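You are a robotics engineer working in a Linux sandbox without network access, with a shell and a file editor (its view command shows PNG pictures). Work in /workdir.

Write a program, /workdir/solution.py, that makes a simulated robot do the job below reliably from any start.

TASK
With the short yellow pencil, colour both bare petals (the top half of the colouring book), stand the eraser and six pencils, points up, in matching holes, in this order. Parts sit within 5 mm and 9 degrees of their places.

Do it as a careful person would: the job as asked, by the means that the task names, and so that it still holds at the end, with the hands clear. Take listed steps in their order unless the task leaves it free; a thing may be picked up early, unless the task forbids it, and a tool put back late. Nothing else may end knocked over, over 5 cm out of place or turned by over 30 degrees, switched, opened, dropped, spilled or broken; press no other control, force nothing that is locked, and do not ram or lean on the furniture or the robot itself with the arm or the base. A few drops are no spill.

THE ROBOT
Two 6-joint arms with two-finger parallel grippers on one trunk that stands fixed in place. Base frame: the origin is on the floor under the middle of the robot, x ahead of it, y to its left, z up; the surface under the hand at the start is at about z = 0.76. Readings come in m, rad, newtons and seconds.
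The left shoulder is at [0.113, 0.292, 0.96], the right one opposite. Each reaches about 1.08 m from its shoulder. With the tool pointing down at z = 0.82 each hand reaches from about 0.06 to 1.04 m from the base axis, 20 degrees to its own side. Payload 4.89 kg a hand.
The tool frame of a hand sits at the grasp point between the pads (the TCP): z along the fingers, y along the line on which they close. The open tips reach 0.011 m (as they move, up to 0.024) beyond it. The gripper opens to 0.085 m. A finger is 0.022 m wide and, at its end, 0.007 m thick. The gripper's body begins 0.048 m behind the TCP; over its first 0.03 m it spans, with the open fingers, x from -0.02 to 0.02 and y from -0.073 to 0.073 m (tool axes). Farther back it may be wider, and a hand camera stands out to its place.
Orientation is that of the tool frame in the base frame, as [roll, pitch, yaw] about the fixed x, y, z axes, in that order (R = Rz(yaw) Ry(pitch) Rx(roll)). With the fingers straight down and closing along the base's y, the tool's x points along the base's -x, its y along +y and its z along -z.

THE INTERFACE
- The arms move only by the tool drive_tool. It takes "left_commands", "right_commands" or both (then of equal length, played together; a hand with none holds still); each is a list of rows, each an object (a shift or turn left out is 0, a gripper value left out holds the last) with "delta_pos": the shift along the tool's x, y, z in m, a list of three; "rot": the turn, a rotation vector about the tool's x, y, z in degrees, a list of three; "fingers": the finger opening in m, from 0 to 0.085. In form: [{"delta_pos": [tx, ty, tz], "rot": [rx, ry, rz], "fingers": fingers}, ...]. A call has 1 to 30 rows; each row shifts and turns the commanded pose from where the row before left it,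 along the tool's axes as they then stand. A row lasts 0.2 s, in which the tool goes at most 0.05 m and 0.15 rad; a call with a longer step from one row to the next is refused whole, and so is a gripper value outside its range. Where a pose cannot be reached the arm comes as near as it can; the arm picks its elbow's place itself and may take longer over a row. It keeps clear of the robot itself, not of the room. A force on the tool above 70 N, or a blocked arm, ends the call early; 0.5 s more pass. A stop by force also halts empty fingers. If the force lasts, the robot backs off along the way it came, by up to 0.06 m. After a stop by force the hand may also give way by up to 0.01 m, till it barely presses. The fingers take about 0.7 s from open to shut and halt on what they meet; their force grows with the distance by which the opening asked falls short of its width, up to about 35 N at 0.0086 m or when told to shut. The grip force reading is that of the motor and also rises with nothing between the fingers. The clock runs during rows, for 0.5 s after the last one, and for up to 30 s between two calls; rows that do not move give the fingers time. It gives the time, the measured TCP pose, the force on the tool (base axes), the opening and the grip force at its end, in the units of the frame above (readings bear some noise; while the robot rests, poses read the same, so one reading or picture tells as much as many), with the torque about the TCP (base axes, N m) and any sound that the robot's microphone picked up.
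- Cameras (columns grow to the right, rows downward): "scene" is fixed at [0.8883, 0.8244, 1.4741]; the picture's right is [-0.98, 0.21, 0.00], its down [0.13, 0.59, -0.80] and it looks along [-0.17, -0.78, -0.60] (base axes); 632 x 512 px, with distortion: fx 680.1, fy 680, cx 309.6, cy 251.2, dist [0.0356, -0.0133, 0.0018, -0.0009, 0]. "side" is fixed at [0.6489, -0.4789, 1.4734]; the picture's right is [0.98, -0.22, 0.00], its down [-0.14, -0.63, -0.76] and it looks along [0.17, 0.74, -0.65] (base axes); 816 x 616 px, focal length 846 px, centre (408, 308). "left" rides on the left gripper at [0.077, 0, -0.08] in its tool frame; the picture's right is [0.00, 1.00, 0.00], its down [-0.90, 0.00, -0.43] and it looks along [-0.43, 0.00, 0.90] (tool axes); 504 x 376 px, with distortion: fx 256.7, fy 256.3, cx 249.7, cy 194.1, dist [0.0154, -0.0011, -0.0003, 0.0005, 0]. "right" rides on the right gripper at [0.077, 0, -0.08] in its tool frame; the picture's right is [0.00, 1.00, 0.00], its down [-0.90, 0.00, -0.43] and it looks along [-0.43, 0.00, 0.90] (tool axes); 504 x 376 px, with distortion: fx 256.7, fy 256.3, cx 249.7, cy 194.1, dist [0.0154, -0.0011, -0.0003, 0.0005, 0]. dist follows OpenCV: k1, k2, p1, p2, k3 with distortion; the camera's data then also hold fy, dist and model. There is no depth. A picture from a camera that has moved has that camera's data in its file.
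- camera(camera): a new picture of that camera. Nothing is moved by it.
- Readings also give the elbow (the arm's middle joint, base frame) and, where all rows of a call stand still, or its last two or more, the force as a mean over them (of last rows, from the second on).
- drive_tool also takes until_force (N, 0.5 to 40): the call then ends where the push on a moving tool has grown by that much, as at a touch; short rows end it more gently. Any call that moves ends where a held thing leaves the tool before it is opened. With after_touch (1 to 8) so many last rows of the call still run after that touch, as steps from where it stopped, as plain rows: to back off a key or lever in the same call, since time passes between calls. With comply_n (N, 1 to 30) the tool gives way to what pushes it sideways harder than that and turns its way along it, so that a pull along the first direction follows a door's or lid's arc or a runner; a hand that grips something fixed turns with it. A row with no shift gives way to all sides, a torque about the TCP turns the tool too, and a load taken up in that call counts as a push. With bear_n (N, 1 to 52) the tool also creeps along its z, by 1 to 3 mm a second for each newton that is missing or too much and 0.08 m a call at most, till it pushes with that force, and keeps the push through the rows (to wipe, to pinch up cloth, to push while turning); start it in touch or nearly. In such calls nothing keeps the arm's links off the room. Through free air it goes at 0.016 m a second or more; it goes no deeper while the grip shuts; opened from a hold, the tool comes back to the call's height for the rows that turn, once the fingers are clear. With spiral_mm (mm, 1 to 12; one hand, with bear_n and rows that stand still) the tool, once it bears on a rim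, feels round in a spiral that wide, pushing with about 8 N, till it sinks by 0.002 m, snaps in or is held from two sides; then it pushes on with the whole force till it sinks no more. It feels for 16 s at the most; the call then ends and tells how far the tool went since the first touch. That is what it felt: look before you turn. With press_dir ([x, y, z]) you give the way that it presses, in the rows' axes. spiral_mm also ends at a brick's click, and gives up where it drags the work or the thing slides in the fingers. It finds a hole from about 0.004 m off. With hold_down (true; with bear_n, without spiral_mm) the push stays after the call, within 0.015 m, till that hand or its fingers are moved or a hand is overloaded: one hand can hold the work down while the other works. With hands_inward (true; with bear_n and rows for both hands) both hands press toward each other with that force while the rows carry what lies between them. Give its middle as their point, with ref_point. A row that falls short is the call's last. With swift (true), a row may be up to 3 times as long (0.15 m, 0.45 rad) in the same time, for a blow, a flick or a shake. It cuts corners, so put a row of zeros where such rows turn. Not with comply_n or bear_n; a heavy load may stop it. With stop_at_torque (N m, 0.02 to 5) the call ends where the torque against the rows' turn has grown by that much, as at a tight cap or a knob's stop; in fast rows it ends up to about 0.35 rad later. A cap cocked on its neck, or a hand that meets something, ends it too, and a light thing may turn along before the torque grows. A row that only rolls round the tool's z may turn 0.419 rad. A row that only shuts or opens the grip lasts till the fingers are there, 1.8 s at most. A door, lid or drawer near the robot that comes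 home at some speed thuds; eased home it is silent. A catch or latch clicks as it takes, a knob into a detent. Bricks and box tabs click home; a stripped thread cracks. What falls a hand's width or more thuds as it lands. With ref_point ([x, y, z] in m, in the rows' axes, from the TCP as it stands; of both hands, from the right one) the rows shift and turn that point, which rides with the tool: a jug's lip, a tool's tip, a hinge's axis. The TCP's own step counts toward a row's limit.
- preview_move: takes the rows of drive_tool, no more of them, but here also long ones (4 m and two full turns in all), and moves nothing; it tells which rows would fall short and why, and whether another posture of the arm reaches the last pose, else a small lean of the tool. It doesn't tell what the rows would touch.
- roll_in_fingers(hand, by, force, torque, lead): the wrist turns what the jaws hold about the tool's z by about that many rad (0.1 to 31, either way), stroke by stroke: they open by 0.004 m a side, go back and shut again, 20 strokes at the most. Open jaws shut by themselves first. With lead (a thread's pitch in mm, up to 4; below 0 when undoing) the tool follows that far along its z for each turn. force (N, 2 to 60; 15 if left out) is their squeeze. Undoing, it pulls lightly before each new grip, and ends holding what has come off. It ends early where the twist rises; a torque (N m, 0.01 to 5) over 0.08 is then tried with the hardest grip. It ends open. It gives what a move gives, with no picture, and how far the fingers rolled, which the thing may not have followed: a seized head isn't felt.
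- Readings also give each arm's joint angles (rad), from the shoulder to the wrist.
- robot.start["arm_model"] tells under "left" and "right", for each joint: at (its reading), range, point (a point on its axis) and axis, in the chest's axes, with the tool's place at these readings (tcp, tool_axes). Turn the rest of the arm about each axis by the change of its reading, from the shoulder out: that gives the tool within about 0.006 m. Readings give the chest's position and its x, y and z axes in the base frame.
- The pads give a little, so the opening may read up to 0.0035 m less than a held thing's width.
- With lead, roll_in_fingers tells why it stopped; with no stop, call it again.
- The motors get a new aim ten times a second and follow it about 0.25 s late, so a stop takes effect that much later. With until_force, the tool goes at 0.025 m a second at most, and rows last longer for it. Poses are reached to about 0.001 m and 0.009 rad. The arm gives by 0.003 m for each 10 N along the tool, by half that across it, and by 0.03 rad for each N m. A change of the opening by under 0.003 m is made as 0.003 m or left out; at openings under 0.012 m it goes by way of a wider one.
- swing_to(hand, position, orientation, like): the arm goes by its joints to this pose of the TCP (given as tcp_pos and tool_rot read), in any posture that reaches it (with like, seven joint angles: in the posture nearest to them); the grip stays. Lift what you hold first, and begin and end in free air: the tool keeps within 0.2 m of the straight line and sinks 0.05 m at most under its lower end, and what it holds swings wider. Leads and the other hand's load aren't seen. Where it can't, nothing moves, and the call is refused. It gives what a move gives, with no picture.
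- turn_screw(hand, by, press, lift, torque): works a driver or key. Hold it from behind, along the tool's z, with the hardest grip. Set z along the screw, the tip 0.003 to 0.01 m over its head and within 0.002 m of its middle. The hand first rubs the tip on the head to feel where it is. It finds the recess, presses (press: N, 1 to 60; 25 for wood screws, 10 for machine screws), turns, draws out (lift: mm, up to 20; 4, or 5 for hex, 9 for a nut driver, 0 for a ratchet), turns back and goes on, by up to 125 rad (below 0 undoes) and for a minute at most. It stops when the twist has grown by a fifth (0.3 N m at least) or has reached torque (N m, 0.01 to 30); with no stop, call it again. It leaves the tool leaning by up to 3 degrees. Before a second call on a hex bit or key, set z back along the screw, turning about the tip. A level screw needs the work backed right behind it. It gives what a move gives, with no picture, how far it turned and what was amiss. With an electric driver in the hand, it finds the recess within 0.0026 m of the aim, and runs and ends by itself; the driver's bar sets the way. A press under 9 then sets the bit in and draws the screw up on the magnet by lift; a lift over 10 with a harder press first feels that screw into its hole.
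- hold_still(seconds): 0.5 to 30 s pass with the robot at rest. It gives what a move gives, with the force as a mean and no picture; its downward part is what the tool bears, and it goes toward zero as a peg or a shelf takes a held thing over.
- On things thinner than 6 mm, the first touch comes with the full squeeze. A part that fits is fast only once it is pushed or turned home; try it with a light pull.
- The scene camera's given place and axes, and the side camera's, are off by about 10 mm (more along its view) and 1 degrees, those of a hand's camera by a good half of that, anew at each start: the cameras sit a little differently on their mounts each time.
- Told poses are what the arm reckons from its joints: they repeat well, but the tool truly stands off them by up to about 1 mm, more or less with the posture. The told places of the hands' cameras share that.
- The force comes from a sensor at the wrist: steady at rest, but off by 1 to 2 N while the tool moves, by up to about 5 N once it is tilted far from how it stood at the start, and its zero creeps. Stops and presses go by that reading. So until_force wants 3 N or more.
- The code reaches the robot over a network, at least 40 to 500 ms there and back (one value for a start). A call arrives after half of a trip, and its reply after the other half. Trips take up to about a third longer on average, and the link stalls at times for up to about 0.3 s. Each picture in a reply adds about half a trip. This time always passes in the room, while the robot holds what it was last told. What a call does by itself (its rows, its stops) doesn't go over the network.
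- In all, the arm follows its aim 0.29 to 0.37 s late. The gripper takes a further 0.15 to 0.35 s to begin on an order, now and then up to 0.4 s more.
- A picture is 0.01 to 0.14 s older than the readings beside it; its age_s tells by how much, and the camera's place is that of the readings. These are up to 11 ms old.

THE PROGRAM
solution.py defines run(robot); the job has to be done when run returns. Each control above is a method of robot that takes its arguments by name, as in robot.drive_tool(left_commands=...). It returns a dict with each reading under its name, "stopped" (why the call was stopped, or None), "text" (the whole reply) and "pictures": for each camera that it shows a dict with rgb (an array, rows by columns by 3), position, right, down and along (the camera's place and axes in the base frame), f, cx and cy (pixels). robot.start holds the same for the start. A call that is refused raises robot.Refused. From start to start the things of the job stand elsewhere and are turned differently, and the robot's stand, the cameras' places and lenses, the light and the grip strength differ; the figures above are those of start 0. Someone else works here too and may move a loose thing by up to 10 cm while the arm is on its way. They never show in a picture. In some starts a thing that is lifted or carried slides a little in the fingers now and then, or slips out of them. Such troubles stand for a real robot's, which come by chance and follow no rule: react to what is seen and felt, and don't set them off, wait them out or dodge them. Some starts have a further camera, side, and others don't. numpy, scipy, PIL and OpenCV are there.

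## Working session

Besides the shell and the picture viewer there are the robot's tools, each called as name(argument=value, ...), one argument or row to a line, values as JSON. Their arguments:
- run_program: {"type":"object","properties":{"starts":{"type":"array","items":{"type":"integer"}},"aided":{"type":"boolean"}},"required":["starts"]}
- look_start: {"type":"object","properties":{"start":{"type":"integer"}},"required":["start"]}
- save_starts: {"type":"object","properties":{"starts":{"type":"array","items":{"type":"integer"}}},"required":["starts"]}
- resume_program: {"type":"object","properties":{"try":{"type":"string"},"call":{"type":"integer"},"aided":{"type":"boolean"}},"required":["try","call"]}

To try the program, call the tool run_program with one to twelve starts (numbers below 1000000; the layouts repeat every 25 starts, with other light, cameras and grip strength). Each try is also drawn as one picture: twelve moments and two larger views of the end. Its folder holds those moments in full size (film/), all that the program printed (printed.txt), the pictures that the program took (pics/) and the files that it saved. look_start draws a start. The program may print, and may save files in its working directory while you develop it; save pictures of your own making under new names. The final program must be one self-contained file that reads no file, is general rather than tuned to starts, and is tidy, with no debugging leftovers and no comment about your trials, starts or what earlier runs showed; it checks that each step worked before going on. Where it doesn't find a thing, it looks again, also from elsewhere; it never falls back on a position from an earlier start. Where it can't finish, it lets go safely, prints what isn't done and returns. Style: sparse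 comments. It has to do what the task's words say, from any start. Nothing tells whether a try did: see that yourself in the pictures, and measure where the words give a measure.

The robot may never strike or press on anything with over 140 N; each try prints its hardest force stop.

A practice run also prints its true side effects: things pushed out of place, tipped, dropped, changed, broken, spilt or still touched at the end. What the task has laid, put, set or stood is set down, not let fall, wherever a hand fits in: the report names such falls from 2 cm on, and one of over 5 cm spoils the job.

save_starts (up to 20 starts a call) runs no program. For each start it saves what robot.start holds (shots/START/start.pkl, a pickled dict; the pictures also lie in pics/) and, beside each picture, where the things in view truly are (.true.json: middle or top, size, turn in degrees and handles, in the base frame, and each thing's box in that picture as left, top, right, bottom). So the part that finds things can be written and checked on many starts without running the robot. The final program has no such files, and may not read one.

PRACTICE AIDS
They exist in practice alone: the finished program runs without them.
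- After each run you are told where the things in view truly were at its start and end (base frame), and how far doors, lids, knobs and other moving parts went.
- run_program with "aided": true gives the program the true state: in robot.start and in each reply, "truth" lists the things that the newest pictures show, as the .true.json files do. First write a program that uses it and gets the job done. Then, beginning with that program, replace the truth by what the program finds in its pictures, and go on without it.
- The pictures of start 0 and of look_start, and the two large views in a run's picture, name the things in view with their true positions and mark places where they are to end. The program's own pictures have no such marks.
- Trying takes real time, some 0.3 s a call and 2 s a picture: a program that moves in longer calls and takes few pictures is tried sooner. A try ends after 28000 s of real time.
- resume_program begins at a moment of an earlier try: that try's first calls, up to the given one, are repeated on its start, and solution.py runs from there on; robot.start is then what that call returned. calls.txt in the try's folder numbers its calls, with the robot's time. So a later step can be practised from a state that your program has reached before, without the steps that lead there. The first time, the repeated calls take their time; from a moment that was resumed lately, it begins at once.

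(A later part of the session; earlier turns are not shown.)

```bash
cd /workdir; cat src/i_job.py
```

```text
# ---------------------------------------------------------------- the job

Grasp = namedtuple("Grasp", "offset spin tilt")
Load = namedtuple("Load", "kind butt axis")

SLANT = np.radians(45)
LEVER = 0.03
GRASPS = [Grasp(offset, spin, np.radians(tilt)) for offset in (0, -0.01, 0.01, -0.02, 0.02, -0.03)
          for spin in (0, np.pi) for tilt in (0, -20, 20, -35, 35)]

# distance, and yaw, tilt and roll in degrees, of the views round the book
ORBIT = ((0.26, 0, 0, 0), (0.26, 25, 20, -50), (0.26, 0, 25, -105), (0.25, 0, 30, 0), (0.26, -25, 20, 50),
         (0.26, 0, 25, 105))
# aims of the views over the desk, from the book
SWEEP = {"right": ((-0.08, 0.08), (-0.21, 0.03), (-0.21, -0.13), (-0.06, -0.08)),
         "left": ((-0.07, 0.08), (0.03, 0.15), (0.05, 0.24), (0.03, 0.33), (-0.08, 0.2), (-0.09, 0.34),
                  (-0.1, 0.48), (-0.22, 0.56), (-0.23, 0.42), (-0.23, 0.28), (-0.22, 0.14))}


def gap_for(kind):
    """The opening with which the fingers go down beside a thing."""
    return 0.036 if kind is ERASER else 0.016


def grasp_pose(kind, thing, grasp):
    """The tool's pose with the lowest edge of the pads on the ground beside the thing."""
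    axes = attitude(thing.yaw + grasp.spin, grasp.tilt)
    point = thing.place + heading(thing.yaw) * grasp.offset - UP * kind.thickness / 2
    return point - axes @ [0.011 * np.sign(grasp.tilt), 0, finger_reach(gap_for(kind))], axes


def hand_points(opening):
    body = lattice([-0.022, -0.073, -0.09], [0.022, 0.073, -0.055], 0.008)
    camera = lattice([0.064, -0.025, -0.118], [0.105, 0.025, -0.079], 0.008)
    return np.vstack(finger_parts(opening, 0.005) + [body, camera])


def staging_yaw(arm, kind, place):
    return arm.outward(place) + np.radians(45 if kind is ERASER else -10)


class Job:
    def __init__(self, robot):
        self.robot = robot
        self.left, self.right = self.arms = [Arm(robot, hand) for hand in HANDS]
        self.book = self.desk = self.holder = self.stage = self.colouring = None
        self.coloured, self.stood, self.failed = False, [], []

    def attempt(self, tries, step, *args):
        for _ in range(tries):
            try:
                step(*args)
                return True
            except (Trouble, self.robot.Refused) as trouble:
                print(f"{step.__name__}: {trouble}")
                self.recover()
        return False

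    def recover(self):
        """Put down whatever is held and bring the hands up."""
        for arm in self.arms:
            for action in (Arm.rise, self.unload, Arm.rise):
                try:
                    action(arm)
                except (Trouble, self.robot.Refused) as trouble:
                    print(f"{arm.hand} hand: {trouble}")

    def unload(self, arm):
        if arm.load and arm.width() > 0.003:
            spot = self.stage if arm is self.left else self.shared_spot()
            self.lay(self.use(arm), spot, staging_yaw(arm, arm.load.kind, spot))
        arm.load = None

    def use(self, arm):
        """Take the other arm out of this one's way."""
        other = self.right if arm is self.left else self.left
        if other.side * other.place[1] < 0.5 or other.place[2] < 0.98:
            other.park()
        return arm

    # looking

    def find_book(self):
        chart = Chart([0.75, 0, TABLE], (0.9, 1.2), 0.003)

        def views():
            for arm in (self.right, self.left):
                yield View(self.robot.start["pictures"][arm.hand], arm.mount, WIDE)
            for arm, y in ((self.right, -0.15), (self.right, -0.4), (self.left, 0.15)):
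                self.use(arm).travel(np.array([0.55, y, 1.06]), attitude(0), WIDE)
                yield arm.look()

        for view in views():
            view.mount.balance([view])
            cover = cover_patch(*view.sample(chart.points), chart.step)
            if cover.any():
                return chart.points[cover].mean(0)
        raise Trouble("the book is not in sight")

    def sweep(self, arm):
        aims = [self.book + [x, y, 0] for x, y in SWEEP[arm.hand]]
        return [view for aim in aims if (view := self.use(arm).look_at(aim, 0.3, np.radians(-10)))]

    def survey(self):
        """Measure both cameras on the book's print, then map the desk and find everything."""
        self.book = self.find_book()
        views = []
        for arm in (self.right, self.left):
            own = []
            for distance, *angles in ORBIT:
                yaw, tilt, roll = np.radians(angles) * [-arm.side, 1, -arm.side]
                view = self.use(arm).look_at(self.book, distance, arm.outward(self.book) + yaw, tilt, roll)
                own += [view] if view else []
                if view and not views and len(own) == 1:
                    chart = Chart(self.book, (0.4, 0.4), 0.003)
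                    cover = cover_patch(*view.sample(chart.points), chart.step)
                    self.book = chart.points[cover].mean(0) if cover.any() else self.book
            own += self.sweep(arm)
            arm.mount.balance(own)
            miss, details = measure_mount(own, self.book)
            if miss > 0.6:
                raise Trouble("the camera's pictures do not agree")
            arm.page = float(np.median(details[:, 2]))
            views += own
        middle = self.book + [-0.08, 0.23, 0]
        self.holder = Holder(views, Chart([*middle[:2], TABLE + Holder.HEIGHT], Desk.SIZE, 0.0015))
        views += self.measure_holder()
        self.desk = Desk(views, middle, (self.left.page + self.right.page) / 2)
        self.desk.build(self.holder.pose[:3], self.holder.pose[3], Holder.SIZE, self.holder.pose[2])
        self.take_stock(views, [ERASER] + sorted(PENCILS, key=lambda kind: kind.tint == "grey"))
        self.stage = self.desk.bare_spot(self.can_upend)
        self.colouring = Colouring(self.right, self.find_flower(views))

    def measure_holder(self):
        holder, views = self.holder, []
        for distance, yaw, tilt in ((0.19, 10, 8), (0.18, -30, 10), (0.17, -5, 30)):
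            view = self.use(self.left).look_at(holder.pose[:3], distance, holder.facing() + np.radians(yaw),
                                               np.radians(tilt))
            views += [view] if view else []
        if holder.refine(views) < 0.35:
            raise Trouble("the holder's holes are unclear")
        holder.order = holder.order or holder.read_colours(views)
        return views

    def take_stock(self, views, kinds):
        chart = Chart(self.desk.chart.points.mean((0, 1)) + UP * 0.0045, Desk.SIZE, 0.00125)
        colours, count = mosaic(views, chart)
        return all([self.desk.spot(kind, colours, count > 0, chart) for kind in kinds])

    def find_flower(self, views):
        chart = Chart([*self.book[:2], self.right.page], (0.26, 0.26), 0.001)
        colours, count = mosaic(views, chart)
        yellow = ramp(yellowness(colours), 0.2, 0.5) * (count > 0) * (self.desk.covered(chart.points, None, 0.005) == 0)
        yellow = blur(yellow, 8)
        if yellow.max() < 0.25:
            raise Trouble("the flower is not in sight")
        return chart.place(np.unravel_index(yellow.argmax(), yellow.shape))

    def sight(self, kind, view, near):
        """Look for a lying thing in one picture, at the height that it turns out to have."""
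        for size in (0.3, 0.14):
            chart = Chart([*near[:2], self.desk.floor(near) + kind.thickness / 2], (size, size), size / 400 + 0.0002)
            if view is None or not self.desk.spot(kind, *view.sample(chart.points), chart):
                return False
            near = self.desk.lying[kind].place
        return True

    def search(self, kind, near=None):
        """Look for a thing round a place, then over the whole desk."""
        self.desk.lying.pop(kind, None)
        if near is not None:
            arm = self.use(self.left if self.left.reaches(near + UP * 0.14, attitude(0)) else self.right)
            if self.sight(kind, arm.look_at(near, 0.27, arm.outward(near)), near):
                return
        if not self.take_stock(self.sweep(self.left) + self.sweep(self.right), [kind]):
            raise Trouble(f"the {kind.name} is not in sight")

    # moving lying things

    def best_grasp(self, arm, kind, grasps):
        """The reachable grasp with the most room round the hand, or None."""
        thing, obstacles, points = self.desk.lying[kind], self.desk.obstacles(kind), hand_points(gap_for(kind))
        costs = {}
        for grasp in grasps:
            place, axes = grasp_pose(kind, thing, grasp)
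            on_body = -kind.length / 2 + 0.01 < grasp.offset < kind.length / 2 - 0.012
            if on_body and arm.reaches(place, axes) and arm.reaches(np.r_[place[:2], CRUISE], axes):
                wrist = place - HAND_LENGTH * axes[:, 2]
                rearward = (wrist - self.holder.pose[:3]) @ heading(self.holder.facing())
                costs[grasp] = (self.desk.crowding(obstacles, place + points @ axes.T)
                                + 40 * abs(grasp.offset) + 2.5 * abs(grasp.tilt) + 8 * ramp(rearward, -0.12, 0.0)
                                + 0.15 * abs(wrap(thing.yaw + grasp.spin - arm.outward(place)))
                                + sum(2.5 + 3 * (grasp == other) for *case, other in self.failed
                                      if case == [arm, kind] and other.offset == grasp.offset))
        return min(costs, key=costs.get, default=None)

    def pick(self, arm, kind, grasps, hover=CRUISE):
        """Look at a lying thing from above, feel down beside it and take it."""
        self.use(arm)
        for _ in range(4):
            expected, grasp = self.desk.lying[kind], self.best_grasp(arm, kind, grasps)
            if grasp is None:
                raise Trouble(f"no way to take the {kind.name}")
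            place, axes = grasp_pose(kind, expected, grasp)
            arm.travel(np.r_[place[:2], hover], axes, WIDE)
            if not self.sight(kind, arm.look(), expected.place):
                self.search(kind, expected.place)
                raise Trouble(f"the {kind.name} was not there")
            thing = self.desk.lying[kind]
            if np.linalg.norm(thing.place - expected.place) < 0.008 and abs(wrap(thing.yaw - expected.yaw)) < 0.2:
                break
        else:
            raise Trouble(f"the {kind.name} does not keep its place")

        place, axes = grasp_pose(kind, thing, grasp)
        arm.move((np.r_[place[:2], hover], axes), opening=gap_for(kind))
        self.failed.append([arm, kind, grasp])
        touched = arm.lower(hover - place[2] - 0.03, step=0.005) or arm.lower(0.04, step=0.0017)
        if not touched or arm.place[2] - place[2] > 0.0055:
            raise Trouble(f"no room beside the {kind.name}")
        lift = 0.0012 * (kind is ERASER)
        if lift:
            arm.shift(UP * lift)
        width = arm.grip(0)
        if not kind.width - 0.004 < width < kind.width + 0.002:
            arm.grip(gap_for(kind))
            raise Trouble(f"missed the {kind.name}")
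        self.failed.pop()
        butt = axes.T @ (thing.place - heading(thing.yaw) * kind.length / 2 - place - UP * lift)
        arm.load = Load(kind, butt * [1, 0, 1], axes.T @ heading(thing.yaw))
        del self.desk.lying[kind]
        arm.shift(UP * 0.012, step=0.006)

    def lay(self, arm, spot, yaw):
        """Set the held thing down flat, with its head towards yaw."""
        kind, butt, axis = arm.load
        tilt = np.arctan(axis[2] / -axis[0])
        axes = attitude(yaw + np.pi * (axis[0] > 0), tilt)
        middle = spot + UP * kind.thickness / 2
        place = middle - axes @ (butt + axis * kind.length / 2)
        arm.travel(place + UP * 0.025, axes)
        if not arm.lower(0.035, step=0.002):
            raise Trouble("the desk was not felt")
        if arm.place[2] > place[2] + 0.005:
            arm.lower(arm.place[2] - place[2] + 0.002, force=10)
        arm.grip(gap_for(kind))
        arm.load = None
        self.desk.lying[kind] = Sighting(middle, yaw, 1.0, 1.0)
        arm.shift(UP * 0.03, step=0.015)

    def shared_spot(self, kind=None):
        def usable(place):
            return all(arm.reaches(place + UP * height, attitude(arm.outward(place)), 2.0)
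                       for arm in self.arms for height in (0.02, 0.14))
        return self.desk.bare_spot(usable, kind)

    def hand_over(self, arm, kind, yaw):
        """Move a thing to where both arms reach it."""
        spot = self.shared_spot(kind)
        self.pick(arm, kind, GRASPS)
        self.lay(arm, spot, yaw)

    # colouring

    def hold_book(self):
        """Press on the cover with two spread finger tips, clear of the loose things and of the flower."""
        arm, desk, flower = self.left, self.desk, self.colouring.middle
        obstacles, points = desk.obstacles(None), hand_points(0.06)
        margin = depth_inside(desk.book) * desk.chart.step
        options = []
        for point in desk.chart.points[::5, ::5][margin[::5, ::5] > 0.02]:
            if point[1] < flower[1] + 0.085:
                continue
            for askew in (-0.2, 0.2, -0.6):
                axes = attitude(arm.outward(point) + askew, np.radians(22))
                place = np.r_[point[:2], arm.page] - axes @ [0.011, 0, finger_reach(0.06)]
                tips = point + np.outer([0.034, -0.034], axes[:, 1])
                if desk.chart.read(margin, tips).min() > 0.008 and arm.reaches(place, axes):
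                    crowding = desk.crowding(obstacles, place + UP * 0.002 + points @ axes.T)
                    options.append((crowding + 20 * abs(point[1] - flower[1] - 0.11) + 10 * abs(point[0] - flower[0] + 0.08)
                                    + abs(askew + 0.2), place, axes))
        for _, place, axes in sorted(options, key=lambda option: option[0])[::4][:4]:
            arm.travel(np.r_[place[:2], CRUISE], axes, 0.06)
            touched = arm.lower(CRUISE - place[2] - 0.015, step=0.005) or arm.lower(0.025, force=5, step=0.002)
            if touched and arm.place[2] < place[2] + 0.004:
                arm.send([{}] * 5, bear_n=15, hold_down=True, press_dir=(axes.T @ -UP).tolist())
                arm.place, arm.axes = arm.pose()
                return
        raise Trouble("no place to hold the book")

    def colour(self):
        arm, grasps = self.right, [Grasp(YELLOW.length / 2 - LEVER, np.pi, 0.0)]
        if YELLOW not in self.desk.lying:
            self.search(YELLOW, self.colouring.middle)
        if not self.suits_drawing(grasps[0]):
            helper = self.right if self.best_grasp(self.right, YELLOW, GRASPS) else self.left
            self.hand_over(helper, YELLOW, np.radians(200))
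        self.pick(arm, YELLOW, grasps)
        tip = arm.load.butt + arm.load.axis * YELLOW.length
        arm.travel(self.colouring.middle + [-0.02, -0.03, 0.14], attitude(self.colouring.yaw, Colouring.LEAN))
        self.hold_book()
        self.colouring.fill(tip)
        self.coloured = True
        arm.rise()
        self.left.rise()
        self.unload(arm)

    def suits_drawing(self, grasp):
        """Whether the yellow pencil lies flat and free for the grip that drawing needs."""
        thing = self.desk.lying[YELLOW]
        place, axes = grasp_pose(YELLOW, thing, grasp)
        ends = [self.desk.floor(thing.place + way * heading(thing.yaw) * YELLOW.length / 2) for way in (1, -1)]
        crowding = self.desk.crowding(self.desk.obstacles(YELLOW), place + hand_points(gap_for(YELLOW)) @ axes.T)
        untried = [self.right, YELLOW, grasp] not in self.failed or crowding == 0
        return ends[0] == ends[1] and crowding < 1 and untried and self.best_grasp(self.right, YELLOW, [grasp])

    # standing things in the holder

    def can_upend(self, place):
        arm = self.left
        for kind in (ERASER, YELLOW):
            yaw = staging_yaw(arm, kind, place)
            for axes in (attitude(yaw, -SLANT), attitude(yaw, SLANT), attitude(arm.outward(place) - SLANT, SLANT),
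                         attitude(yaw + np.pi, 0.6), attitude(yaw + np.pi, -0.6)):
                if not all(arm.reaches(place + UP * height + heading(yaw) * 0.03, axes, 1.3) for height in (0.02, 0.14)):
                    return False
        return True

    def upend(self, kind):
        """Take a thing by its head end, stand it on the desk and take it anew with a firm grip."""
        arm, yaw = self.left, staging_yaw(self.left, kind, self.stage)
        self.pick(arm, kind, [Grasp(kind.length / 2 - (0.013 if kind is ERASER else 0.026), 0.0, -SLANT)], TABLE + 0.09)
        by_corners, butt = arm.width() > 0.0074, arm.load.butt
        arm.shift(UP * 0.04)
        axes = attitude(yaw, SLANT)
        arm.move((self.stage + UP * 0.04 - axes @ butt, axes))
        self.check_load(arm, arm.look())
        arm.shift(-UP * 0.025, step=0.015)
        if not arm.lower(0.025, force=3, step=0.001):
            raise Trouble(f"the {kind.name} did not meet the desk")
        foot = arm.carried(butt)
        foot[2] = np.clip(foot[2], TABLE - 0.001, TABLE + 0.001)
        arm.grip(gap_for(kind) + 0.003)
        arm.load = None
        if kind is ERASER:
            arm.shift(-heading(yaw) * 0.04 + UP * 0.03)
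            axes = attitude(yaw - np.pi / 2, np.radians(40))
            place = foot + UP * 0.056 - axes @ [0, 0, 0.014]
            arm.move((arm.place + UP * 0.04, axes), (place - axes[:, 2] * 0.04, axes), opening=0.03)
            arm.move((place, axes))
        else:
            axes = attitude(yaw - np.radians(30) * by_corners, SLANT)
            place = foot + UP * (kind.length - 0.024) - axes @ [-0.0053, 0, 0.0188]
            arm.move((place, axes), step=0.003)
        seen, _ = silhouette(arm.look(), kind, foot, UP)
        width = arm.grip(0) if seen > 0.1 else 0.0
        if not kind.thickness - 0.004 < width < kind.thickness + 0.002:
            arm.grip(gap_for(kind) + 0.003)
            arm.shift(-heading(bearing(axes[:, 2])) * 0.03)
            raise Trouble(f"the {kind.name} did not stay upright")
        arm.load = Load(kind, axes.T @ (foot - arm.pose()[0]) * [1, 0, 1], axes.T @ UP)
        arm.shift(UP * 0.04, step=0.02)
        self.check_load(arm, arm.look())

    def check_load(self, arm, view):
        kind, butt, axis = arm.load
        return silhouette(view, kind, arm.carried(butt), arm.pose()[1] @ axis)

    def insert(self, kind):
        """Feel the held thing into its hole, let go and see that it stands."""
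        arm, holder, butt = self.left, self.holder, self.left.load.butt

        def over(height):
            if kind is ERASER:
                axes = attitude(holder.facing(), np.radians(40))
            else:
                axes = attitude(holder.facing(np.radians(35)), SLANT)
            return holder.mouth(kind) + UP * height - axes @ butt, axes

        def sunk():
            return holder.pose[2] - arm.carried(butt)[2]

        arm.travel(*over(0.035))
        view, before = arm.look(), holder.pose
        if holder.refine([view]) < 0.3:
            holder.pose = before
        self.check_load(arm, view)
        arm.move(over(0.012), step=0.015)
        arm.lower(0.05)
        for radius in (4, 7):
            if sunk() < 0.018:
                arm.send([{}] * 2, bear_n=8, spiral_mm=radius, press_dir=(arm.axes.T @ -UP).tolist())
                arm.place, arm.axes = arm.pose()
                arm.lower(0.035)
        if sunk() < 0.018:
            raise Trouble(f"the {kind.name} did not go into its hole")
        arm.grip(0.022 if kind is ERASER else 0.012)
        arm.load = None
        back = -arm.axes[:, 2] * 0.05 if kind is ERASER else UP * 0.005 - heading(bearing(arm.axes[:, 2])) * 0.03
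        arm.shift(back, step=0.015)
        silhouette(arm.look(), kind, holder.mouth(kind), UP)
        self.stood.append(kind)
        top = holder.pose[2] - Holder.DEPTH + kind.length
        self.desk.build(holder.mouth(kind), holder.facing(), (kind.width + 0.002, kind.thickness + 0.002), top)

    def stow(self, kind):
        arm, yaw = self.left, staging_yaw(self.left, kind, self.stage)
        if kind not in self.desk.lying:
            self.search(kind, self.stage)
        thing = self.desk.lying[kind]
        if np.linalg.norm((thing.place - self.stage)[:2]) > 0.02 or abs(wrap(thing.yaw - yaw)) > 0.25:
            if not self.best_grasp(arm, kind, GRASPS):
                self.hand_over(self.right, kind, np.radians(20))
            self.pick(arm, kind, GRASPS)
            self.lay(arm, self.stage, yaw)
        self.upend(kind)
        self.insert(kind)

    def run(self):
        if self.attempt(3, self.survey):
            self.attempt(8, self.colour)
            for kind in self.holder.order:
                self.attempt(8, self.stow, kind)
        for arm in self.arms:
            self.attempt(2, arm.park)
        missing = [] if self.coloured else ["colouring the petals"]
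        missing += [f"standing the {kind.name}" for kind in [ERASER] + PENCILS if kind not in self.stood]
        print("Not done: " + ", ".join(missing) if missing else "Done.")


def run(robot):
    Job(robot).run()
```

```bash
cd /workdir; cat src/e_find.py src/f_holder.py src/g_desk.py
```

```text
# ---------------------------------------------------------------- pencils and eraser

Kind = namedtuple("Kind", "name tint length width thickness head")
Sighting = namedtuple("Sighting", "place yaw score lead")

ERASER = Kind("eraser", "sleeve", 0.062, 0.023, 0.012, 0.02)
PENCILS = [Kind(tint + " pencil", tint, 0.076 if tint == "orange" else 0.088, 0.008, 0.007, 0.016)
           for tint in ("orange", "grey", "blue", "green", "red", "yellow")]
YELLOW = PENCILS[-1]

# hue and its spread in degrees, and the saturations between which the tint begins to count
TINTS = {"orange": (22, 7, 0.25, 0.55), "blue": (221, 14, 0.15, 0.45), "green": (127, 25, 0.08, 0.35),
         "red": (0, 9, 0.2, 0.5), "yellow": (46, 8, 0.2, 0.55), "sleeve": (212, 12, 0.1, 0.3),
         "wood": (28, 14, 0.07, 0.25), "cover": (337, 10, 0.25, 0.45)}


def ramp(values, low, high):
    return np.clip((values - low) / (high - low), 0, 1)


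def hue_saturation_value(colours):
    return cv2.split(cv2.cvtColor(np.float32(colours), cv2.COLOR_RGB2HSV))


def likeness(colours, tint):
    hue, saturation, _ = hue_saturation_value(colours)
    middle, spread, low, high = TINTS[tint]
    return np.exp(-0.5 * (((hue - middle + 180) % 360 - 180) / spread) ** 2) * ramp(saturation, low, high)


def evidence(kind, colours, step):
    """How much each cell looks like the thing's body, and like its head: the point or the white end."""
    _, saturation, value = hue_saturation_value(colours)
    value, pale = np.log(blur(value, 0.0007 / step) + 5), ramp(saturation, 0.25, 0.1)
    if kind.tint == "grey":
        dark = cv2.morphologyEx(value, cv2.MORPH_BLACKHAT, disc(0.011 / step))
        body = ramp(dark, 0.02, 0.25) * pale
    else:
        body = likeness(colours, kind.tint)
    if kind is ERASER:
        head = ramp(cv2.morphologyEx(value, cv2.MORPH_TOPHAT, disc(0.018 / step)), 0.02, 0.2) * pale
    else:
        head = likeness(colours, "wood") * ramp(saturation, 0.65, 0.45)
    return np.float32(body), np.float32(head)


def outline_score(kind, body, head, step, poses, pitch):
    """How well the thing's outline fits at each pose: row, column, angle."""
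    row, col, cos, sin = np.float32([*poses[:, :2].T, np.cos(poses[:, 2]), np.sin(poses[:, 2])])[..., None]

    def mean(image, along, across):
        spans = [np.linspace(*ends, 2 + int(abs(ends[1] - ends[0]) / pitch)) / step for ends in (along, across)]
        a, b = np.float32(np.meshgrid(*spans)).reshape(2, 1, -1)
        return cv2.remap(image, col + a * sin + b * cos, row + a * cos - b * sin, cv2.INTER_LINEAR).mean(1)

    def contrast(image, along, half, gap):
        flanks = [mean(image, along, (side * (half + gap), side * (half + gap + 0.003))) for side in (1, -1)]
        return mean(image, along, (-half, half)) - np.maximum(*flanks)

    butt, neck, half = -kind.length / 2, kind.length / 2 - kind.head, kind.width / 2 - 0.001
    across, gap = (-half, half), 0.003
    shaft = contrast(body, (butt + 0.001, neck - 0.001), half, gap)
    ends = [mean(body, (end, end + way * 0.005), across) - mean(body, (end, end - way * 0.005), across)
            for end, way in ((butt, 1), (neck, -1))]
    if kind is ERASER:
        point = contrast(head, (neck + 0.003, -butt - 0.002), half - 0.002, gap + 0.002)
    else:
        point = contrast(head, (neck + 0.001, -butt - 0.006), 0.0018, 0.003)
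    return np.maximum(shaft + 0.25 * sum(ends), 0) * (0.15 + np.maximum(point, 0))


def find(kind, colours, seen, chart):
    """The likeliest pose of a lying thing on a chart, and its lead over the reverse direction."""
    step = chart.step
    body, head = [image * seen for image in evidence(kind, colours, step)]
    smooth = blur(body, 0.2 * kind.width / step)
    ridge = cv2.morphologyEx(smooth, cv2.MORPH_TOPHAT, disc(kind.width / step))
    stride = max(int(round(0.25 * kind.width / step)), 1)
    cells = np.argwhere(ridge[::stride, ::stride] > 0.2) * stride
    if len(cells) == 0:
        return Sighting(chart.origin, 0.0, 0.0, 0.0)
    angles = np.radians(np.arange(0, 360, 6))
    poses = np.c_[np.repeat(cells, len(angles), 0), np.tile(angles, len(cells))]
    soft = [blur(image, 0.001 / step) for image in (body, head)]
    scores = np.concatenate([outline_score(kind, *soft, step, poses[k:k + 30000], 0.006)
                             for k in range(0, len(poses), 30000)])

    def refine(pose, reach):
        grid = np.stack(np.meshgrid(*[np.linspace(-1, 1, 9)] * 3), -1).reshape(-1, 3)
        for scale in (1, 0.4, 0.15):
            along, across, spin = (grid * scale * [reach / step, 0.003 / step, 0.08]).T
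            cos, sin = np.cos(pose[2]), np.sin(pose[2])
            near = pose + np.c_[along * cos - across * sin, along * sin + across * cos, spin]
            fit = outline_score(kind, body, head, step, near, 0.0012)
            pose = near[fit.argmax()]
        return float(fit.max()), pose

    first = refine(poses[scores.argmax()], 0.004)
    back = first[1] + [*(-kind.head / step * np.array([np.cos(first[1][2]), np.sin(first[1][2])])), np.pi]
    (low, _), (score, pose) = sorted([first, refine(back, 0.016)], key=lambda entry: entry[0])
    return Sighting(chart.place(pose[:2]), wrap(pose[2] + bearing(chart.axes[0])), score, score - low)


def silhouette(view, kind, foot, axis):
    """How sharply a thing stands out along a line, and how far along the line it seems to begin."""
    sight = unit(foot - view.pose()[0])
    across = unit(np.cross(axis, sight))
    front = foot + unit(np.cross(axis, across) * -np.sign(np.cross(axis, across) @ sight)) * 0.003
    along, sideways = np.arange(-0.024, 0.036, 0.0004), np.arange(-60, 61) * 0.0004
    colours, _ = view.sample(front + along[:, None, None] * axis + sideways[:, None] * across, 0.6)
    level = cv2.blur(np.log(colours + 10), (7, 3))
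    reach = int((kind.width / 2 + 0.0035) / 0.0004)
    columns = 60 + np.arange(-12, 13)
    steps = [level[:, columns] - level[:, columns + way * reach] for way in (1, -1)]
    contrast = np.minimum(*[np.linalg.norm(step, axis=-1) for step in steps]) * (np.sum(steps[0] * steps[1], -1) > 0)
    shaft = np.median(contrast[along > 0.014], 0)
    profile = contrast[:, shaft > 0.8 * shaft.max() - 1e-9].mean(1)
    excess = np.minimum(profile, shaft.max()) - 0.45 * np.median(profile[along > 0.014])
    return float(shaft.max()), float(along[np.cumsum(excess).argmin()])


def mosaic(views, chart):
    """The median of what the views show on a chart, and how many of them see each cell."""
    samples = [view.sample(chart.points) for view in views]
    count = np.sum([seen for _, seen in samples], 0)
    ranked = np.sort([np.where(seen[..., None], colours, np.float32(1e3)) for colours, seen in samples], 0)
    middle = [np.take_along_axis(ranked, np.maximum(k, 0)[None, ..., None], 0)[0] for k in ((count - 1) // 2, count // 2)]
    return np.where(count[..., None] > 0, sum(middle) / 2, np.float32(150)), count


# ---------------------------------------------------------------- the holder

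class Holder:
    """A block with a slot and six ringed holes in a row; its pose is x, y, z and the row's direction."""

    HEIGHT, SIZE, DEPTH = 0.0385, (0.15, 0.048), 0.028
    STATIONS = np.r_[-0.0597, -0.0367 + 0.02 * np.arange(6)]
    RING, SLOT = 0.0079, (0.0072, 0.01225)

    def __init__(self, views, chart):
        colours, _ = mosaic(views, chart)
        shade = blur(np.log(colours.min(-1) + 10), 0.001 / chart.step)
        spots = blur(shade, 0.009 / chart.step) - blur(shade, 0.004 / chart.step)
        cells = np.argwhere((spots == cv2.dilate(spots, disc(0.006 / chart.step))) & (spots > 0.06))
        best = 0.12
        self.pose = self.order = None
        for angle in np.radians(np.arange(0, 360, 2)) if len(cells) else []:
            points, normals = self.rim([*(-self.STATIONS[3] * heading(angle)), angle])
            inner, outer = [chart.read(shade, chart.place(cells)[:, None] + points + normals * offset)
                            for offset in (-0.002, 0.002)]
            scores = np.clip(outer - inner, -0.2, 0.25).mean(1)
            if scores.max() > best:
                best = scores.max()
                self.pose = np.r_[chart.place(cells[scores.argmax()]) - self.STATIONS[3] * heading(angle), angle]
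        if self.pose is None:
            raise Trouble("the holder is not in sight")

    def rim(self, pose):
        """Points on the edges of the slot and the rings, and the directions out of them."""
        circle = np.exp(2j * np.pi * np.arange(16) / 16)
        sides = np.repeat([1, -1, 1j, -1j], 5)
        across = np.tile(np.linspace(-0.7, 0.7, 5), 4) * np.where(sides.real, 1j, 1) + sides
        slot = self.STATIONS[0] + across.real * self.SLOT[0] + 1j * across.imag * self.SLOT[1]
        flat = np.r_[slot, (self.STATIONS[1:, None] + self.RING * circle).ravel()], np.r_[sides, np.tile(circle, 6)]
        points, normals = [np.c_[v.real, v.imag, 0 * v.real] @ turn(UP * pose[3]).T for v in flat]
        return points + pose[:3], normals

    def refine(self, views):
        """Fit the pose to the edges in the views; gives the share of the edges that agree."""
        free = np.array([1, 1, len(views) > 1, 1])
        for reach in (0.003, 0.002, 0.0012):
            points, normals = self.rim(self.pose)
            offsets = np.linspace(-reach, reach, 25)
            marks = []
            for view in views:
                colours, seen = view.sample(points[:, None] + normals[:, None] * offsets[:, None], 0.6)
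                profile = colours.min(-1)
                slope = np.gradient(profile, offsets, axis=1) / (profile.max(1, keepdims=True) + 10)
                for k in np.flatnonzero(seen.all(1) & (slope.max(1) > 50) & (slope.argmax(1) % 24 > 0)):
                    edge, eye = points[k] + normals[k] * offsets[slope[k].argmax()], view.pose()[0]
                    marks.append([k, *edge, *((edge - eye) / (edge - eye)[2])])
            if len(marks) < 20:
                return 0.0
            index, edges, rays = np.split(np.array(marks), [1, 4], 1)
            index, start = index[:, 0].astype(int), self.pose

            def misses(change):
                pose = start + change * free
                points, normals = self.rim(pose)
                return np.sum((edges + rays * (pose[2] - start[2]) - points[index]) * normals[index], 1)

            fit = least_squares(misses, np.zeros(4), loss="cauchy", f_scale=0.0003, x_scale=0.001, gtol=1e-14)
            self.pose = start + fit.x * free
        return np.sum(abs(fit.fun) < 0.0005) / (len(points) * len(views))

    def read_colours(self, views):
        """The things that belong in the slot and the holes, in the order of the row."""
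        points, normals = self.rim(self.pose)
        bands = (points - 0.0015 * normals)[20:].reshape(6, 16, 3)
        colours = np.float32(np.median(np.concatenate([view.sample(bands)[0] for view in views], 1), 1)[:, None])
        pale = ramp(hue_saturation_value(colours)[1], 0.4, 0.15)
        fits = np.hstack([pale if kind.tint == "grey" else likeness(colours, kind.tint) for kind in PENCILS])
        holes, kinds = linear_sum_assignment(-fits)
        if np.sort(fits[holes, kinds])[1] < 0.15:
            raise Trouble("the holes' colours are unclear")
        return [ERASER] + [PENCILS[k] for k in kinds]

    def mouth(self, kind):
        return self.pose[:3] + heading(self.pose[3]) * self.STATIONS[self.order.index(kind)]

    def facing(self, askew=0.0):
        """The direction from the robot's side across the row, turned towards the slot by askew."""
        way = np.sign(np.sin(self.pose[3]))
        return wrap(self.pose[3] - way * (np.pi / 2 + askew))


# ---------------------------------------------------------------- the desk

def largest_patch(mask):
    labels, count = ndimage.label(mask)
    return labels == 1 + np.bincount(labels.ravel())[1:].argmax() if count else mask


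def cover_patch(colours, seen, step):
    """Mask of the book's magenta cover; empty where too little of it shows."""
    patch = np.uint8((blur(likeness(colours, "cover"), 0.002 / step) > 0.4) & seen)
    patch = largest_patch(cv2.morphologyEx(patch, cv2.MORPH_CLOSE, disc(0.006 / step)) > 0)
    return patch & (patch.sum() * step ** 2 > 0.006)


def agreement(views, points):
    """How well the views agree on sharp details, if these lay at the points."""
    total = energy = count = 0
    for view in views:
        colours, seen = view.sample(points, 0.8)
        level, seen = np.log(colours + 10), cv2.erode(np.uint8(seen), disc(2))
        detail = (level - blur(level, 1.5)) * seen[..., None]
        detail /= np.sqrt(blur((detail ** 2).sum(-1), 2) + 0.02 ** 2)[..., None]
        total, energy, count = total + detail, energy + (detail ** 2).sum(-1), count + np.float32(seen)
    return blur(((total ** 2).sum(-1) - energy) / np.maximum(count * (count - 1), 12), 1.5)


def within(points, place, yaw, length, width):
    """Which points lie in an oblong."""
    offsets = points - place
    return (abs(offsets @ heading(yaw)) < length / 2) & (abs(offsets @ heading(yaw + np.pi / 2)) < width / 2)


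class Desk:
    """A rough map of heights and bare stretches, with the places of the loose things."""

    SIZE = (0.72, 0.9)

    def __init__(self, views, middle, page):
        self.chart = chart = Chart([*middle[:2], TABLE], self.SIZE, 0.002)
        self.page, self.lying = page, {}
        levels = np.arange(0, 0.1, 0.004)
        scores = np.array([agreement(views, chart.points + UP * level) for level in levels])
        sure = cv2.morphologyEx(np.uint8(scores.max(0) > 0.25), cv2.MORPH_OPEN, disc(1))
        self.relief = ndimage.median_filter(np.float32(levels[scores.argmax(0)] * sure), 3)
        raised = cv2.morphologyEx(np.uint8(self.relief > 0.014), cv2.MORPH_CLOSE, disc(6))
        self.lids = cv2.dilate(cv2.morphologyEx(raised, cv2.MORPH_OPEN, disc(12)), disc(1))

        colours, count = mosaic(views, chart)
        _, saturation, value = hue_saturation_value(blur(colours, 1))
        clutter = (scores[:5].max(0) > 0.15) | (saturation > 0.2) | (value < 50) | (count < 2)
        self.clutter = cv2.morphologyEx(np.uint8(clutter), cv2.MORPH_OPEN, disc(1)) > 0

        cover = cv2.morphologyEx(np.uint8(cover_patch(colours, count > 0, chart.step)), cv2.MORPH_OPEN, disc(2))
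        if not cover.any():
            raise Trouble("the book is not in sight")
        corners = cv2.boxPoints(cv2.minAreaRect(cv2.findNonZero(cover)))
        self.book = cv2.fillConvexPoly(np.zeros(chart.shape, np.uint8), np.int32(np.round(corners)), 1)

    def floor(self, place):
        """The height of what a thing at this place lies on."""
        return TABLE + (self.page - TABLE) * float(self.chart.read(self.book, place)[0])

    def covered(self, points, apart_from=None, margin=0.0):
        """The heights of the loose things over the points."""
        heights = np.zeros(points.shape[:-1], np.float32)
        for kind, thing in self.lying.items():
            if kind is not apart_from:
                under = within(points, thing.place, thing.yaw, kind.length + 2 * margin, kind.width + 2 * margin)
                heights[under] = thing.place[2] + kind.thickness / 2 - TABLE
        return heights

    def spot(self, kind, colours, seen, chart):
        """Find a loose thing, passing over the other things and the pictures on lids; True if it is there."""
        free = (self.chart.read(self.lids, chart.points) == 0) & (self.covered(chart.points, kind, 0.002) == 0)
        thing = find(kind, colours, seen & free, chart)
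        if thing.score < 0.35:
            return False
        place = np.r_[thing.place[:2], self.floor(thing.place) + kind.thickness / 2]
        self.lying[kind] = thing._replace(place=place)
        self.relief[(self.covered(self.chart.points, None, 0.01) > 0) & (self.relief < 0.017)] = 0
        return True

    def build(self, place, yaw, size, top):
        """Enter a block in the map of heights."""
        under = within(self.chart.points, place, yaw, *size)
        self.relief[under] = np.maximum(self.relief[under], top - TABLE)

    def obstacles(self, apart_from):
        """Maps of the heights that a hand must clear, each widened further."""
        heights = np.max([self.relief * (self.relief > 0.01), self.book * np.float32(self.page - TABLE),
                          self.covered(self.chart.points, apart_from)], 0)
        return [cv2.dilate(heights, disc(radius)) for radius in (0, 1, 2, 4, 8)]

    def crowding(self, obstacles, points):
        """How deep the points reach into the obstacles or near them."""
        depths = [(self.chart.read(heights, points) + TABLE - np.maximum(points[:, 2], TABLE)).max()
                  for heights in obstacles]
        return float(np.clip(np.array(depths) / 0.006, 0, 1) @ [4, 3, 2, 1, 0.5])

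    def bare_spot(self, usable, apart_from=None):
        """The usable place with the most bare desk round it."""
        taken = self.clutter | (self.covered(self.chart.points, apart_from, 0.005) > 0)
        room = depth_inside(~taken)[::5, ::5].ravel() * self.chart.step
        places = self.chart.points[::5, ::5].reshape(-1, 3)
        for k in np.argsort(-room):
            if room[k] > 0.05 and usable(places[k]):
                return places[k]
        raise Trouble("no bare spot to work on")
```

```bash
cd /workdir; cat src/d_petal.py src/h_colour.py src/z_debug.py dev.py; ls runs/015_start0 runs/015_start0/film; ls runs/015_start0/pics | wc -l
```

```text
# ---------------------------------------------------------------- the drawing

def yellowness(colours):
    """How much blue is missing, whatever the brightness."""
    level = np.log(np.maximum(colours, 0) + 6)
    return np.minimum(level[..., 0], level[..., 1] + 0.05) - level[..., 2]


def outlined_fields(colours, seen, step):
    """Label the fields between the printed lines."""
    grey = blur(colours[..., :2].mean(-1), 0.0002 / step)
    ink = 1 - grey / np.maximum(cv2.morphologyEx(grey, cv2.MORPH_CLOSE, disc(0.0017 / step)), 1)
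    strong = np.percentile(ink[seen], 97)
    cores = cv2.erode(((ink < 0.3 * strong) & seen).astype(np.uint8), disc(0.0004 / step))
    labels, _ = ndimage.label(cores)
    distance, nearest = ndimage.distance_transform_edt(labels == 0, return_indices=True)
    return labels[tuple(nearest)] * (distance < 0.002 / step), labels


def bare_petals(colours, seen, step):
    """Masks of the uncoloured fields that belong to the yellow flower head."""
    fields, cores = outlined_fields(colours, seen, step)
    index = np.arange(1, fields.max() + 1)
    tint = np.array(ndimage.median(yellowness(colours), cores, index))
    area = np.bincount(fields.ravel())[1:] * step ** 2
    petal_sized = (area > 12e-6) & (area < 200e-6)
    if petal_sized.sum() < 6:
        return []
    yellow = np.median(np.sort(tint[petal_sized])[-6:])
    paper = np.percentile(yellowness(colours)[seen], 15)
    coloured = petal_sized & (tint > paper + 0.55 * (yellow - paper))
    head = np.isin(fields, index[coloured])
    found = []
    for label in index[petal_sized & ~coloured]:
        field = fields == label
        border = cv2.dilate(field.astype(np.uint8), disc(0.0008 / step)).astype(bool) & ~field
        room = depth_inside(cores == label).max() * step
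        if room > 0.0012 and head[border].mean() > 0.15 and seen[border].all():
            found.append((room, field))
    return [field for _, field in sorted(found, key=lambda entry: -entry[0])[:2]]


def contour_path(field, chart, margin, gap, stride=0.0013):
    """Rings inside a field, from its middle out to the margin."""
    depth = blur(depth_inside(field), 1.0) * chart.step
    path = [chart.place(np.unravel_index(depth.argmax(), depth.shape))]
    for level in np.arange(margin, depth.max() - 0.0003, gap)[::-1]:
        rings = cv2.findContours((depth >= level).astype(np.uint8), cv2.RETR_EXTERNAL, cv2.CHAIN_APPROX_NONE)[0]
        ring = chart.place(max(rings, key=len)[:, 0, ::-1])
        ring = np.roll(ring, -np.linalg.norm(ring - path[-1], axis=1).argmin(), 0)
        count = max(int(np.ceil(1.1 * len(ring) * chart.step / stride)), 4)
        path += list(ring[np.arange(count + 1) * len(ring) // count % len(ring)])


def tour(points, stride=0.0013):
    """A path in short strides through all the points, always on to the nearest."""
    left, path = list(points[1:]), [points[0]]
    while left:
        goal = left.pop(int(np.linalg.norm(np.array(left) - path[-1], axis=1).argmin()))
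        path += list(np.linspace(path[-1], goal, 2 + int(np.linalg.norm(goal - path[-1]) / stride))[1:])


class Colouring:
    """Fills the bare petals with the pencil in a hand, and checks the marks between the strokes."""

    LEAN, LOOK_LEAN = np.radians(42), np.radians(20)
    PRESS, MARK, MARGIN = 2.0, 0.0007, 0.0007

    def __init__(self, arm, flower):
        self.arm, self.middle = arm, flower
        self.chart = Chart(flower, (0.07, 0.07), 0.0002)
        self.yaw = arm.outward(flower) - np.radians(15)
        self.petals = self.outlines = self.paper = self.tip = None

    def pose(self, point, lean=LEAN):
        axes = attitude(self.yaw, lean)
        return point - axes @ self.tip, axes

    def look(self):
        """How far each cell of the chart is yellow, from 0 to 1."""
        above = self.middle + UP * 0.022
        self.arm.move(self.pose(above), self.pose(above, self.LOOK_LEAN))
        view = self.arm.look()
        colours, seen = view.sample(self.chart.points)
        if self.petals is None:
            petals = bare_petals(colours, seen, self.chart.step)
            if len(petals) < 2:
                raise Trouble("the bare petals are not in sight")
            self.petals, self.outlines = petals, self.ink(colours)
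            self.paper = np.median(yellowness(colours)[depth_inside(petals[0]) > 5])
            self.middle = self.chart.points[petals[0] | petals[1]].mean(0)
        else:
            self.follow_page(colours)
            colours, seen = view.sample(self.chart.points)
        return ramp(blur(yellowness(colours), 1), self.paper + 0.1, self.paper + 0.6)

    @staticmethod
    def ink(colours):
        level = np.log(colours[..., 0] + 10)
        return blur(level, 1.5) - blur(level, 6)

    def follow_page(self, colours):
        """Shift the chart along with the printed lines."""
        rim = 70
        score = cv2.matchTemplate(self.ink(colours), self.outlines[rim:-rim, rim:-rim], cv2.TM_CCOEFF_NORMED)
        if score.max() < 0.4:
            raise Trouble("the flower is not where it was")
        shift = self.chart.place(np.subtract(np.unravel_index(score.argmax(), score.shape), rim)) - self.chart.origin
        self.chart.shift(shift)
        self.middle = self.middle + shift

    def draw(self, path):
        """Set the point down by touch and follow the path under a light push."""
        arm = self.arm
        arm.move(self.pose(path[0] + UP * 0.009))
        arm.send([{}] * 2)
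        rest = arm.force()[2]
        if not arm.lower(0.018, force=3, step=0.0008):
            raise Trouble("the point did not meet the page")
        level = (arm.place + arm.axes @ self.tip)[2]
        if abs(level - path[0, 2]) > 0.005:
            raise Trouble("the pencil has shifted in the fingers")
        self.tip = self.tip + arm.axes.T @ UP * (path[0, 2] - level)
        depth = 0.0004
        for part in np.array_split(path, 1 + len(path) // 12):
            arm.follow([self.pose(point - UP * depth) for point in part])
            depth += np.clip(0.0002 * (self.PRESS + rest - arm.force()[2]), -0.0004, 0.0003)
        arm.shift(UP * 0.009)

    def correct_tip(self, path, before, after):
        """Compare the new marks with the path that was meant."""
        reach = 22
        stroke = np.zeros(self.chart.shape, np.uint8)
        corners = np.int32(np.round(self.chart.cell(path)))[:, ::-1]
        cv2.polylines(stroke, [corners], False, 1, int(round(2 * self.MARK / self.chart.step)))
        gain = np.float32((before < 0.3) * (3 * np.clip(after - before, 0, 0.67) - 1))
        score = cv2.matchTemplate(gain, blur(stroke, 2)[reach:-reach, reach:-reach], cv2.TM_CCORR)
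        shifts = np.moveaxis(np.indices(score.shape), 0, -1) - reach
        score = score - 0.1 * (shifts ** 2).sum(-1)
        if score.max() > 0:
            miss = self.chart.place(shifts.reshape(-1, 2)[score.argmax()]) - self.chart.origin
            self.tip = self.tip + attitude(self.yaw, self.LEAN).T @ miss
            return True
        return False

    def gaps(self, petal, painted):
        """The cells of a petal that are still white, and their share of it."""
        inner = depth_inside(petal) * self.chart.step > self.MARGIN
        bare = inner & (painted < 0.5)
        return bare, bare.sum() / inner.sum()

    def fill(self, tip):
        self.tip = tip
        self.arm.travel(*self.pose(self.middle + UP * 0.04))
        painted, aimed = self.look(), False
        for _ in range(14):
            petal = max(self.petals, key=lambda petal: self.gaps(petal, painted)[1])
            bare, share = self.gaps(petal, painted)
            if share < 0.03:
                break
            if share > 0.4:
                margin = self.MARGIN if aimed else depth_inside(petal).max() * self.chart.step - 0.0014
                path = contour_path(petal, self.chart, margin, 0.0007)
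            else:
                path = tour(self.chart.points[::3, ::3][cv2.dilate(np.uint8(bare), disc(1))[::3, ::3] > 0])
            self.draw(path)
            before, painted = painted, self.look()
            if share > 0.4:
                aimed = self.correct_tip(path, before, painted)
        if max(self.gaps(petal, painted)[1] for petal in self.petals) > 0.1:
            raise Trouble("the petals still show white")


import pickle, sys, functools
np.set_printoptions(precision=4,suppress=True,linewidth=170)
LOG=[]; TXT=[]; CTX=[]; JOB=[None]; LAST={}
def note(*a):
    t=max(x.reading['time'] for x in JOB[0].arms)
    TXT.append('t%.0f '%t+'  '*len(CTX)+' '.join(str(x) for x in a))
_print=print
def print(*a):
    note('PRINT',*a); _print(TXT[-1][:150])
def nm(a):
    if isinstance(a,Kind): return a.tint
    if isinstance(a,Arm): return a.hand
    if isinstance(a,(float,np.floating)): return '%.4f'%a
    if isinstance(a,Grasp): return 'G(%.3f,%.0f,%.0f)'%(a.offset,np.degrees(a.spin),np.degrees(a.tilt))
    if isinstance(a,np.ndarray): return str(a) if a.size<7 else '#'
    if isinstance(a,tuple): return '('+','.join(nm(x) for x in a)+')'
    if isinstance(a,(bool,np.bool_,int,str)) or a is None: return str(a)
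    return '.'
def trace(cls,name,ctx=False,extra=None):
    f=cls[name] if isinstance(cls,dict) else getattr(cls,name)
    @functools.wraps(f)
    def g(*a,**k):
        if ctx: note('>',name,*[nm(x) for x in a[1:]]); CTX.append(name+' '+' '.join(nm(x) for x in a[1:] if isinstance(x,Kind)))
        try: r=f(*a,**k)
        finally:
            if ctx: CTX.pop()
        if not ctx: note(name,*[nm(x) for x in a if nm(x)!='.'],'->',nm(r),extra(*a) if extra else '')
        return r
    if isinstance(cls,dict): cls[name]=g
    else: setattr(cls,name,g)
def st(a,*_): return 'at %s F%s w%.4f'%(a.pose()[0],a.force(),a.width())+(' butt %s'%a.carried(a.load.butt) if a.load else '')
for n in 'survey pick lay upend insert hold_book colour search recover measure_holder'.split(): trace(Job,n,True)
for n in 'best_grasp find_flower find_book'.split(): trace(Job,n)
for n in ('lower','grip'): trace(Arm,n,extra=st)
trace(Desk,'bare_spot'); trace(Desk,'spot',extra=lambda d,k,*_:nm(tuple(d.lying[k])) if k in d.lying else '')
trace(Holder,'refine',extra=lambda h,*_:h.pose); trace(globals(),'silhouette'); trace(globals(),'measure_mount',extra=lambda v,m:(len(v),v[0].mount.error))
trace(Colouring,'draw',True); trace(Colouring,'correct_tip',extra=lambda c,*_:c.tip)
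_cl=Colouring.look
def cl(self):
    r=_cl(self); note('gaps',[round(float(self.gaps(p,r)[1]),3) for p in self.petals],self.tip); LOG.append(('painted',np.uint8(r*255),self.petals,self.chart.origin.copy())); return r
Colouring.look=cl
_send=Arm.send
def send(self,rows,**o):
    try: return _send(self,rows,**o)
    finally:
        s=self.reading['stopped']
        if s and "on the row's line" not in s: note('STOP',s[:110],st(self))
        if 'spiral_mm' in o: note([l for l in self.reading['text'].split('\n') if 'first touch' in l])
        if CTX and CTX[-1].startswith('draw'): note('F',self.force(),'z %.4f w %.4f'%(self.pose()[0][2],self.width()))
        if 'sound' in self.reading['text']: note([l for l in self.reading['text'].split('\n') if 'sound' in l])
Arm.send=send
def look(self):
    q=self.robot.camera(camera=self.hand); p=q['pictures'][self.hand]
    LOG.append(('view',self.hand,'/'.join(CTX),p,self.width(),q.get('truth'),self.load and tuple([self.load.kind.tint,*self.load[1:]]),self.reading['time']))
    names=[c.split()[-1].replace('sleeve','eraser') for c in CTX if len(c.split())>1]
    for t in q.get('truth') or []:
        if names and names[-1] in t['name'] and (t['name'].endswith('pencil') or 'eraser' in t['name']): note('TRUE',t['centre'],'yaw',t['yaw'],'tilt',t['tilt'],t['foot_top_z'],'view',len(LOG)-1)
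    return View(p,self.mount,self.width())
Arm.look=look
def run(robot):
    job=JOB[0]=Job(robot)
    try: job.run()
    finally:
        open('trace.txt','w').write('\n'.join(TXT)+'\n')
        d=job.desk
        pickle.dump(dict(start=robot.start,log=LOG,mounts={a.hand:(a.mount.error,a.mount.gain) for a in job.arms},desk=d and dict(origin=d.chart.origin,relief=d.relief,lids=d.lids,clutter=d.clutter,book=d.book)),open('log.pkl','wb'))
import numpy as np, cv2, pickle, json, glob
from scipy.spatial.transform import Rotation as Rot
np.set_printoptions(precision=4,suppress=True,linewidth=160)
class Cam:
    def __init__(s,p,shift=(0,0,0)):
        s.C=np.array(p['position'])+shift; s.R=np.array([p['right'],p['down'],p['along']]).T
        s.K=np.array([[p['f'],0,p['cx']],[0,p.get('fy',p['f']),p['cy']],[0,0,1.]]); s.d=np.array(p.get('dist',np.zeros(5)),float); s.rgb=p.get('rgb')
    def ray(s,uv):
        n=cv2.undistortPoints(np.array(uv,float).reshape(-1,1,2),s.K,s.d).reshape(-1,2)
        d=np.c_[n,np.ones(len(n))]@s.R.T
        return (d/np.linalg.norm(d,axis=1,keepdims=True)).squeeze()
    def proj(s,P):
        q=(np.array(P,float).reshape(-1,3)-s.C)@s.R
        return cv2.projectPoints(q,np.zeros(3),np.zeros(3),s.K,s.d)[0].reshape(-1,2)
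    def at(s,uv,z):
        d=s.ray(uv); return s.C+d*((z-s.C[2])/d[...,2])[...,None]
def tri(obs):
    A=np.zeros((3,3));b=np.zeros(3)
    for c,uv in obs:
        d=c.ray(uv);M=np.eye(3)-np.outer(d,d);A+=M;b+=M@c.C
    P=np.linalg.solve(A,b)
    return P,[np.round(np.linalg.norm(c.proj(P)[0]-uv),1) for c,uv in obs]
def truth(s):
    T={}
    for f in glob.glob(f'shots/{s%25}/pics/*.true.json'):
        for t in json.load(open(f))['things']: T[t['name']]=t
    return T
def shift(s):
    return np.array([0.896,-0.031,0.764])-truth(s)['top half of the colouring book']['centre']
def shot(s,c,desk=True):
    return Cam(pickle.load(open(f'shots/{s}/start.pkl','rb'))['pictures'][c],shift(s) if desk else (0,0,0))
def load(*names):
    g={}
    exec(compile(''.join(open(f'/workdir/src/{n}.py').read() for n in names),'sol','exec'),g)
    class M: pass
    m=M(); m.__dict__=g
    return m
def save(name,ims,cols=3,scale=1):
    ims=[np.clip(i,0,255).astype(np.uint8) for i in ims]
    ims=[np.dstack([i]*3) if i.ndim==2 else i for i in ims]
    if scale!=1: ims=[cv2.resize(i,None,fx=scale,fy=scale,interpolation=cv2.INTER_CUBIC) for i in ims]
    H=max(i.shape[0] for i in ims);W=max(i.shape[1] for i in ims)
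    ims=[cv2.copyMakeBorder(i,0,H-i.shape[0]+2,0,W-i.shape[1]+2,0) for i in ims]
    while len(ims)%cols: ims.append(ims[0]*0)
    cv2.imwrite(f'/workdir/v/{name}.png',np.vstack([np.hstack(ims[k:k+cols]) for k in range(0,len(ims),cols)])[:,:,::-1])
def survey(m,run):
    """-> truth, list of (hand,tag,view) with calibrated mounts"""
    import os
    st,L=pickle.load(open(f'/workdir/runs/{run}/log.pkl','rb'))
    mo={h:m.Mount(st,h) for h in m.HANDS}
    for l in open(f'/workdir/runs/{run}/printed.txt'):
        if ' miss ' in l: mo[l.split()[0]].error=np.array(l.split('[')[1].split(']')[0].split(),float); mo[l.split()[0]].measured=True
    T={t['name']:t for t in st['truth']}
    for h,tag,q,w in L:
        for t in q['truth']: T.setdefault(t['name'],t)
    V=[(h,tag,m.View(q['pictures'][h],mo[h],w)) for h,tag,q,w in L]
    cf=f'/workdir/runs/{run}/cal.pkl'
    if not os.path.exists(cf):
        B=np.array(T['top half of the colouring book']['centre'])+[-0.03,0,0]
        for hand in mo: m.measure_mount([v for h,t,v in V if h==hand and t in('cal','scan','petal')],B)
        pickle.dump({h:mo[h].error for h in mo},open(cf,'wb'))
    for h,e in pickle.load(open(cf,'rb')).items(): mo[h].error=e
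    for hand in mo: mo[hand].balance([v for h,t,v in V if h==hand and t in('cal','scan')])
    return T,V,st
RUNS=sorted(r.split('/')[-1] for r in glob.glob('/workdir/runs/01[45]_*'))
runs/015_start0:
calls.txt
film
film.png
log.pkl
pics
printed.txt
solution.py
trace.txt

runs/015_start0/film:
00_0s.png
01_43s.png
02_91s.png
03_152s.png
04_240s.png
05_336s.png
06_524s.png
07_721s.png
08_892s.png
09_1045s.png
10_1288s.png
11_1431s.png
332
```

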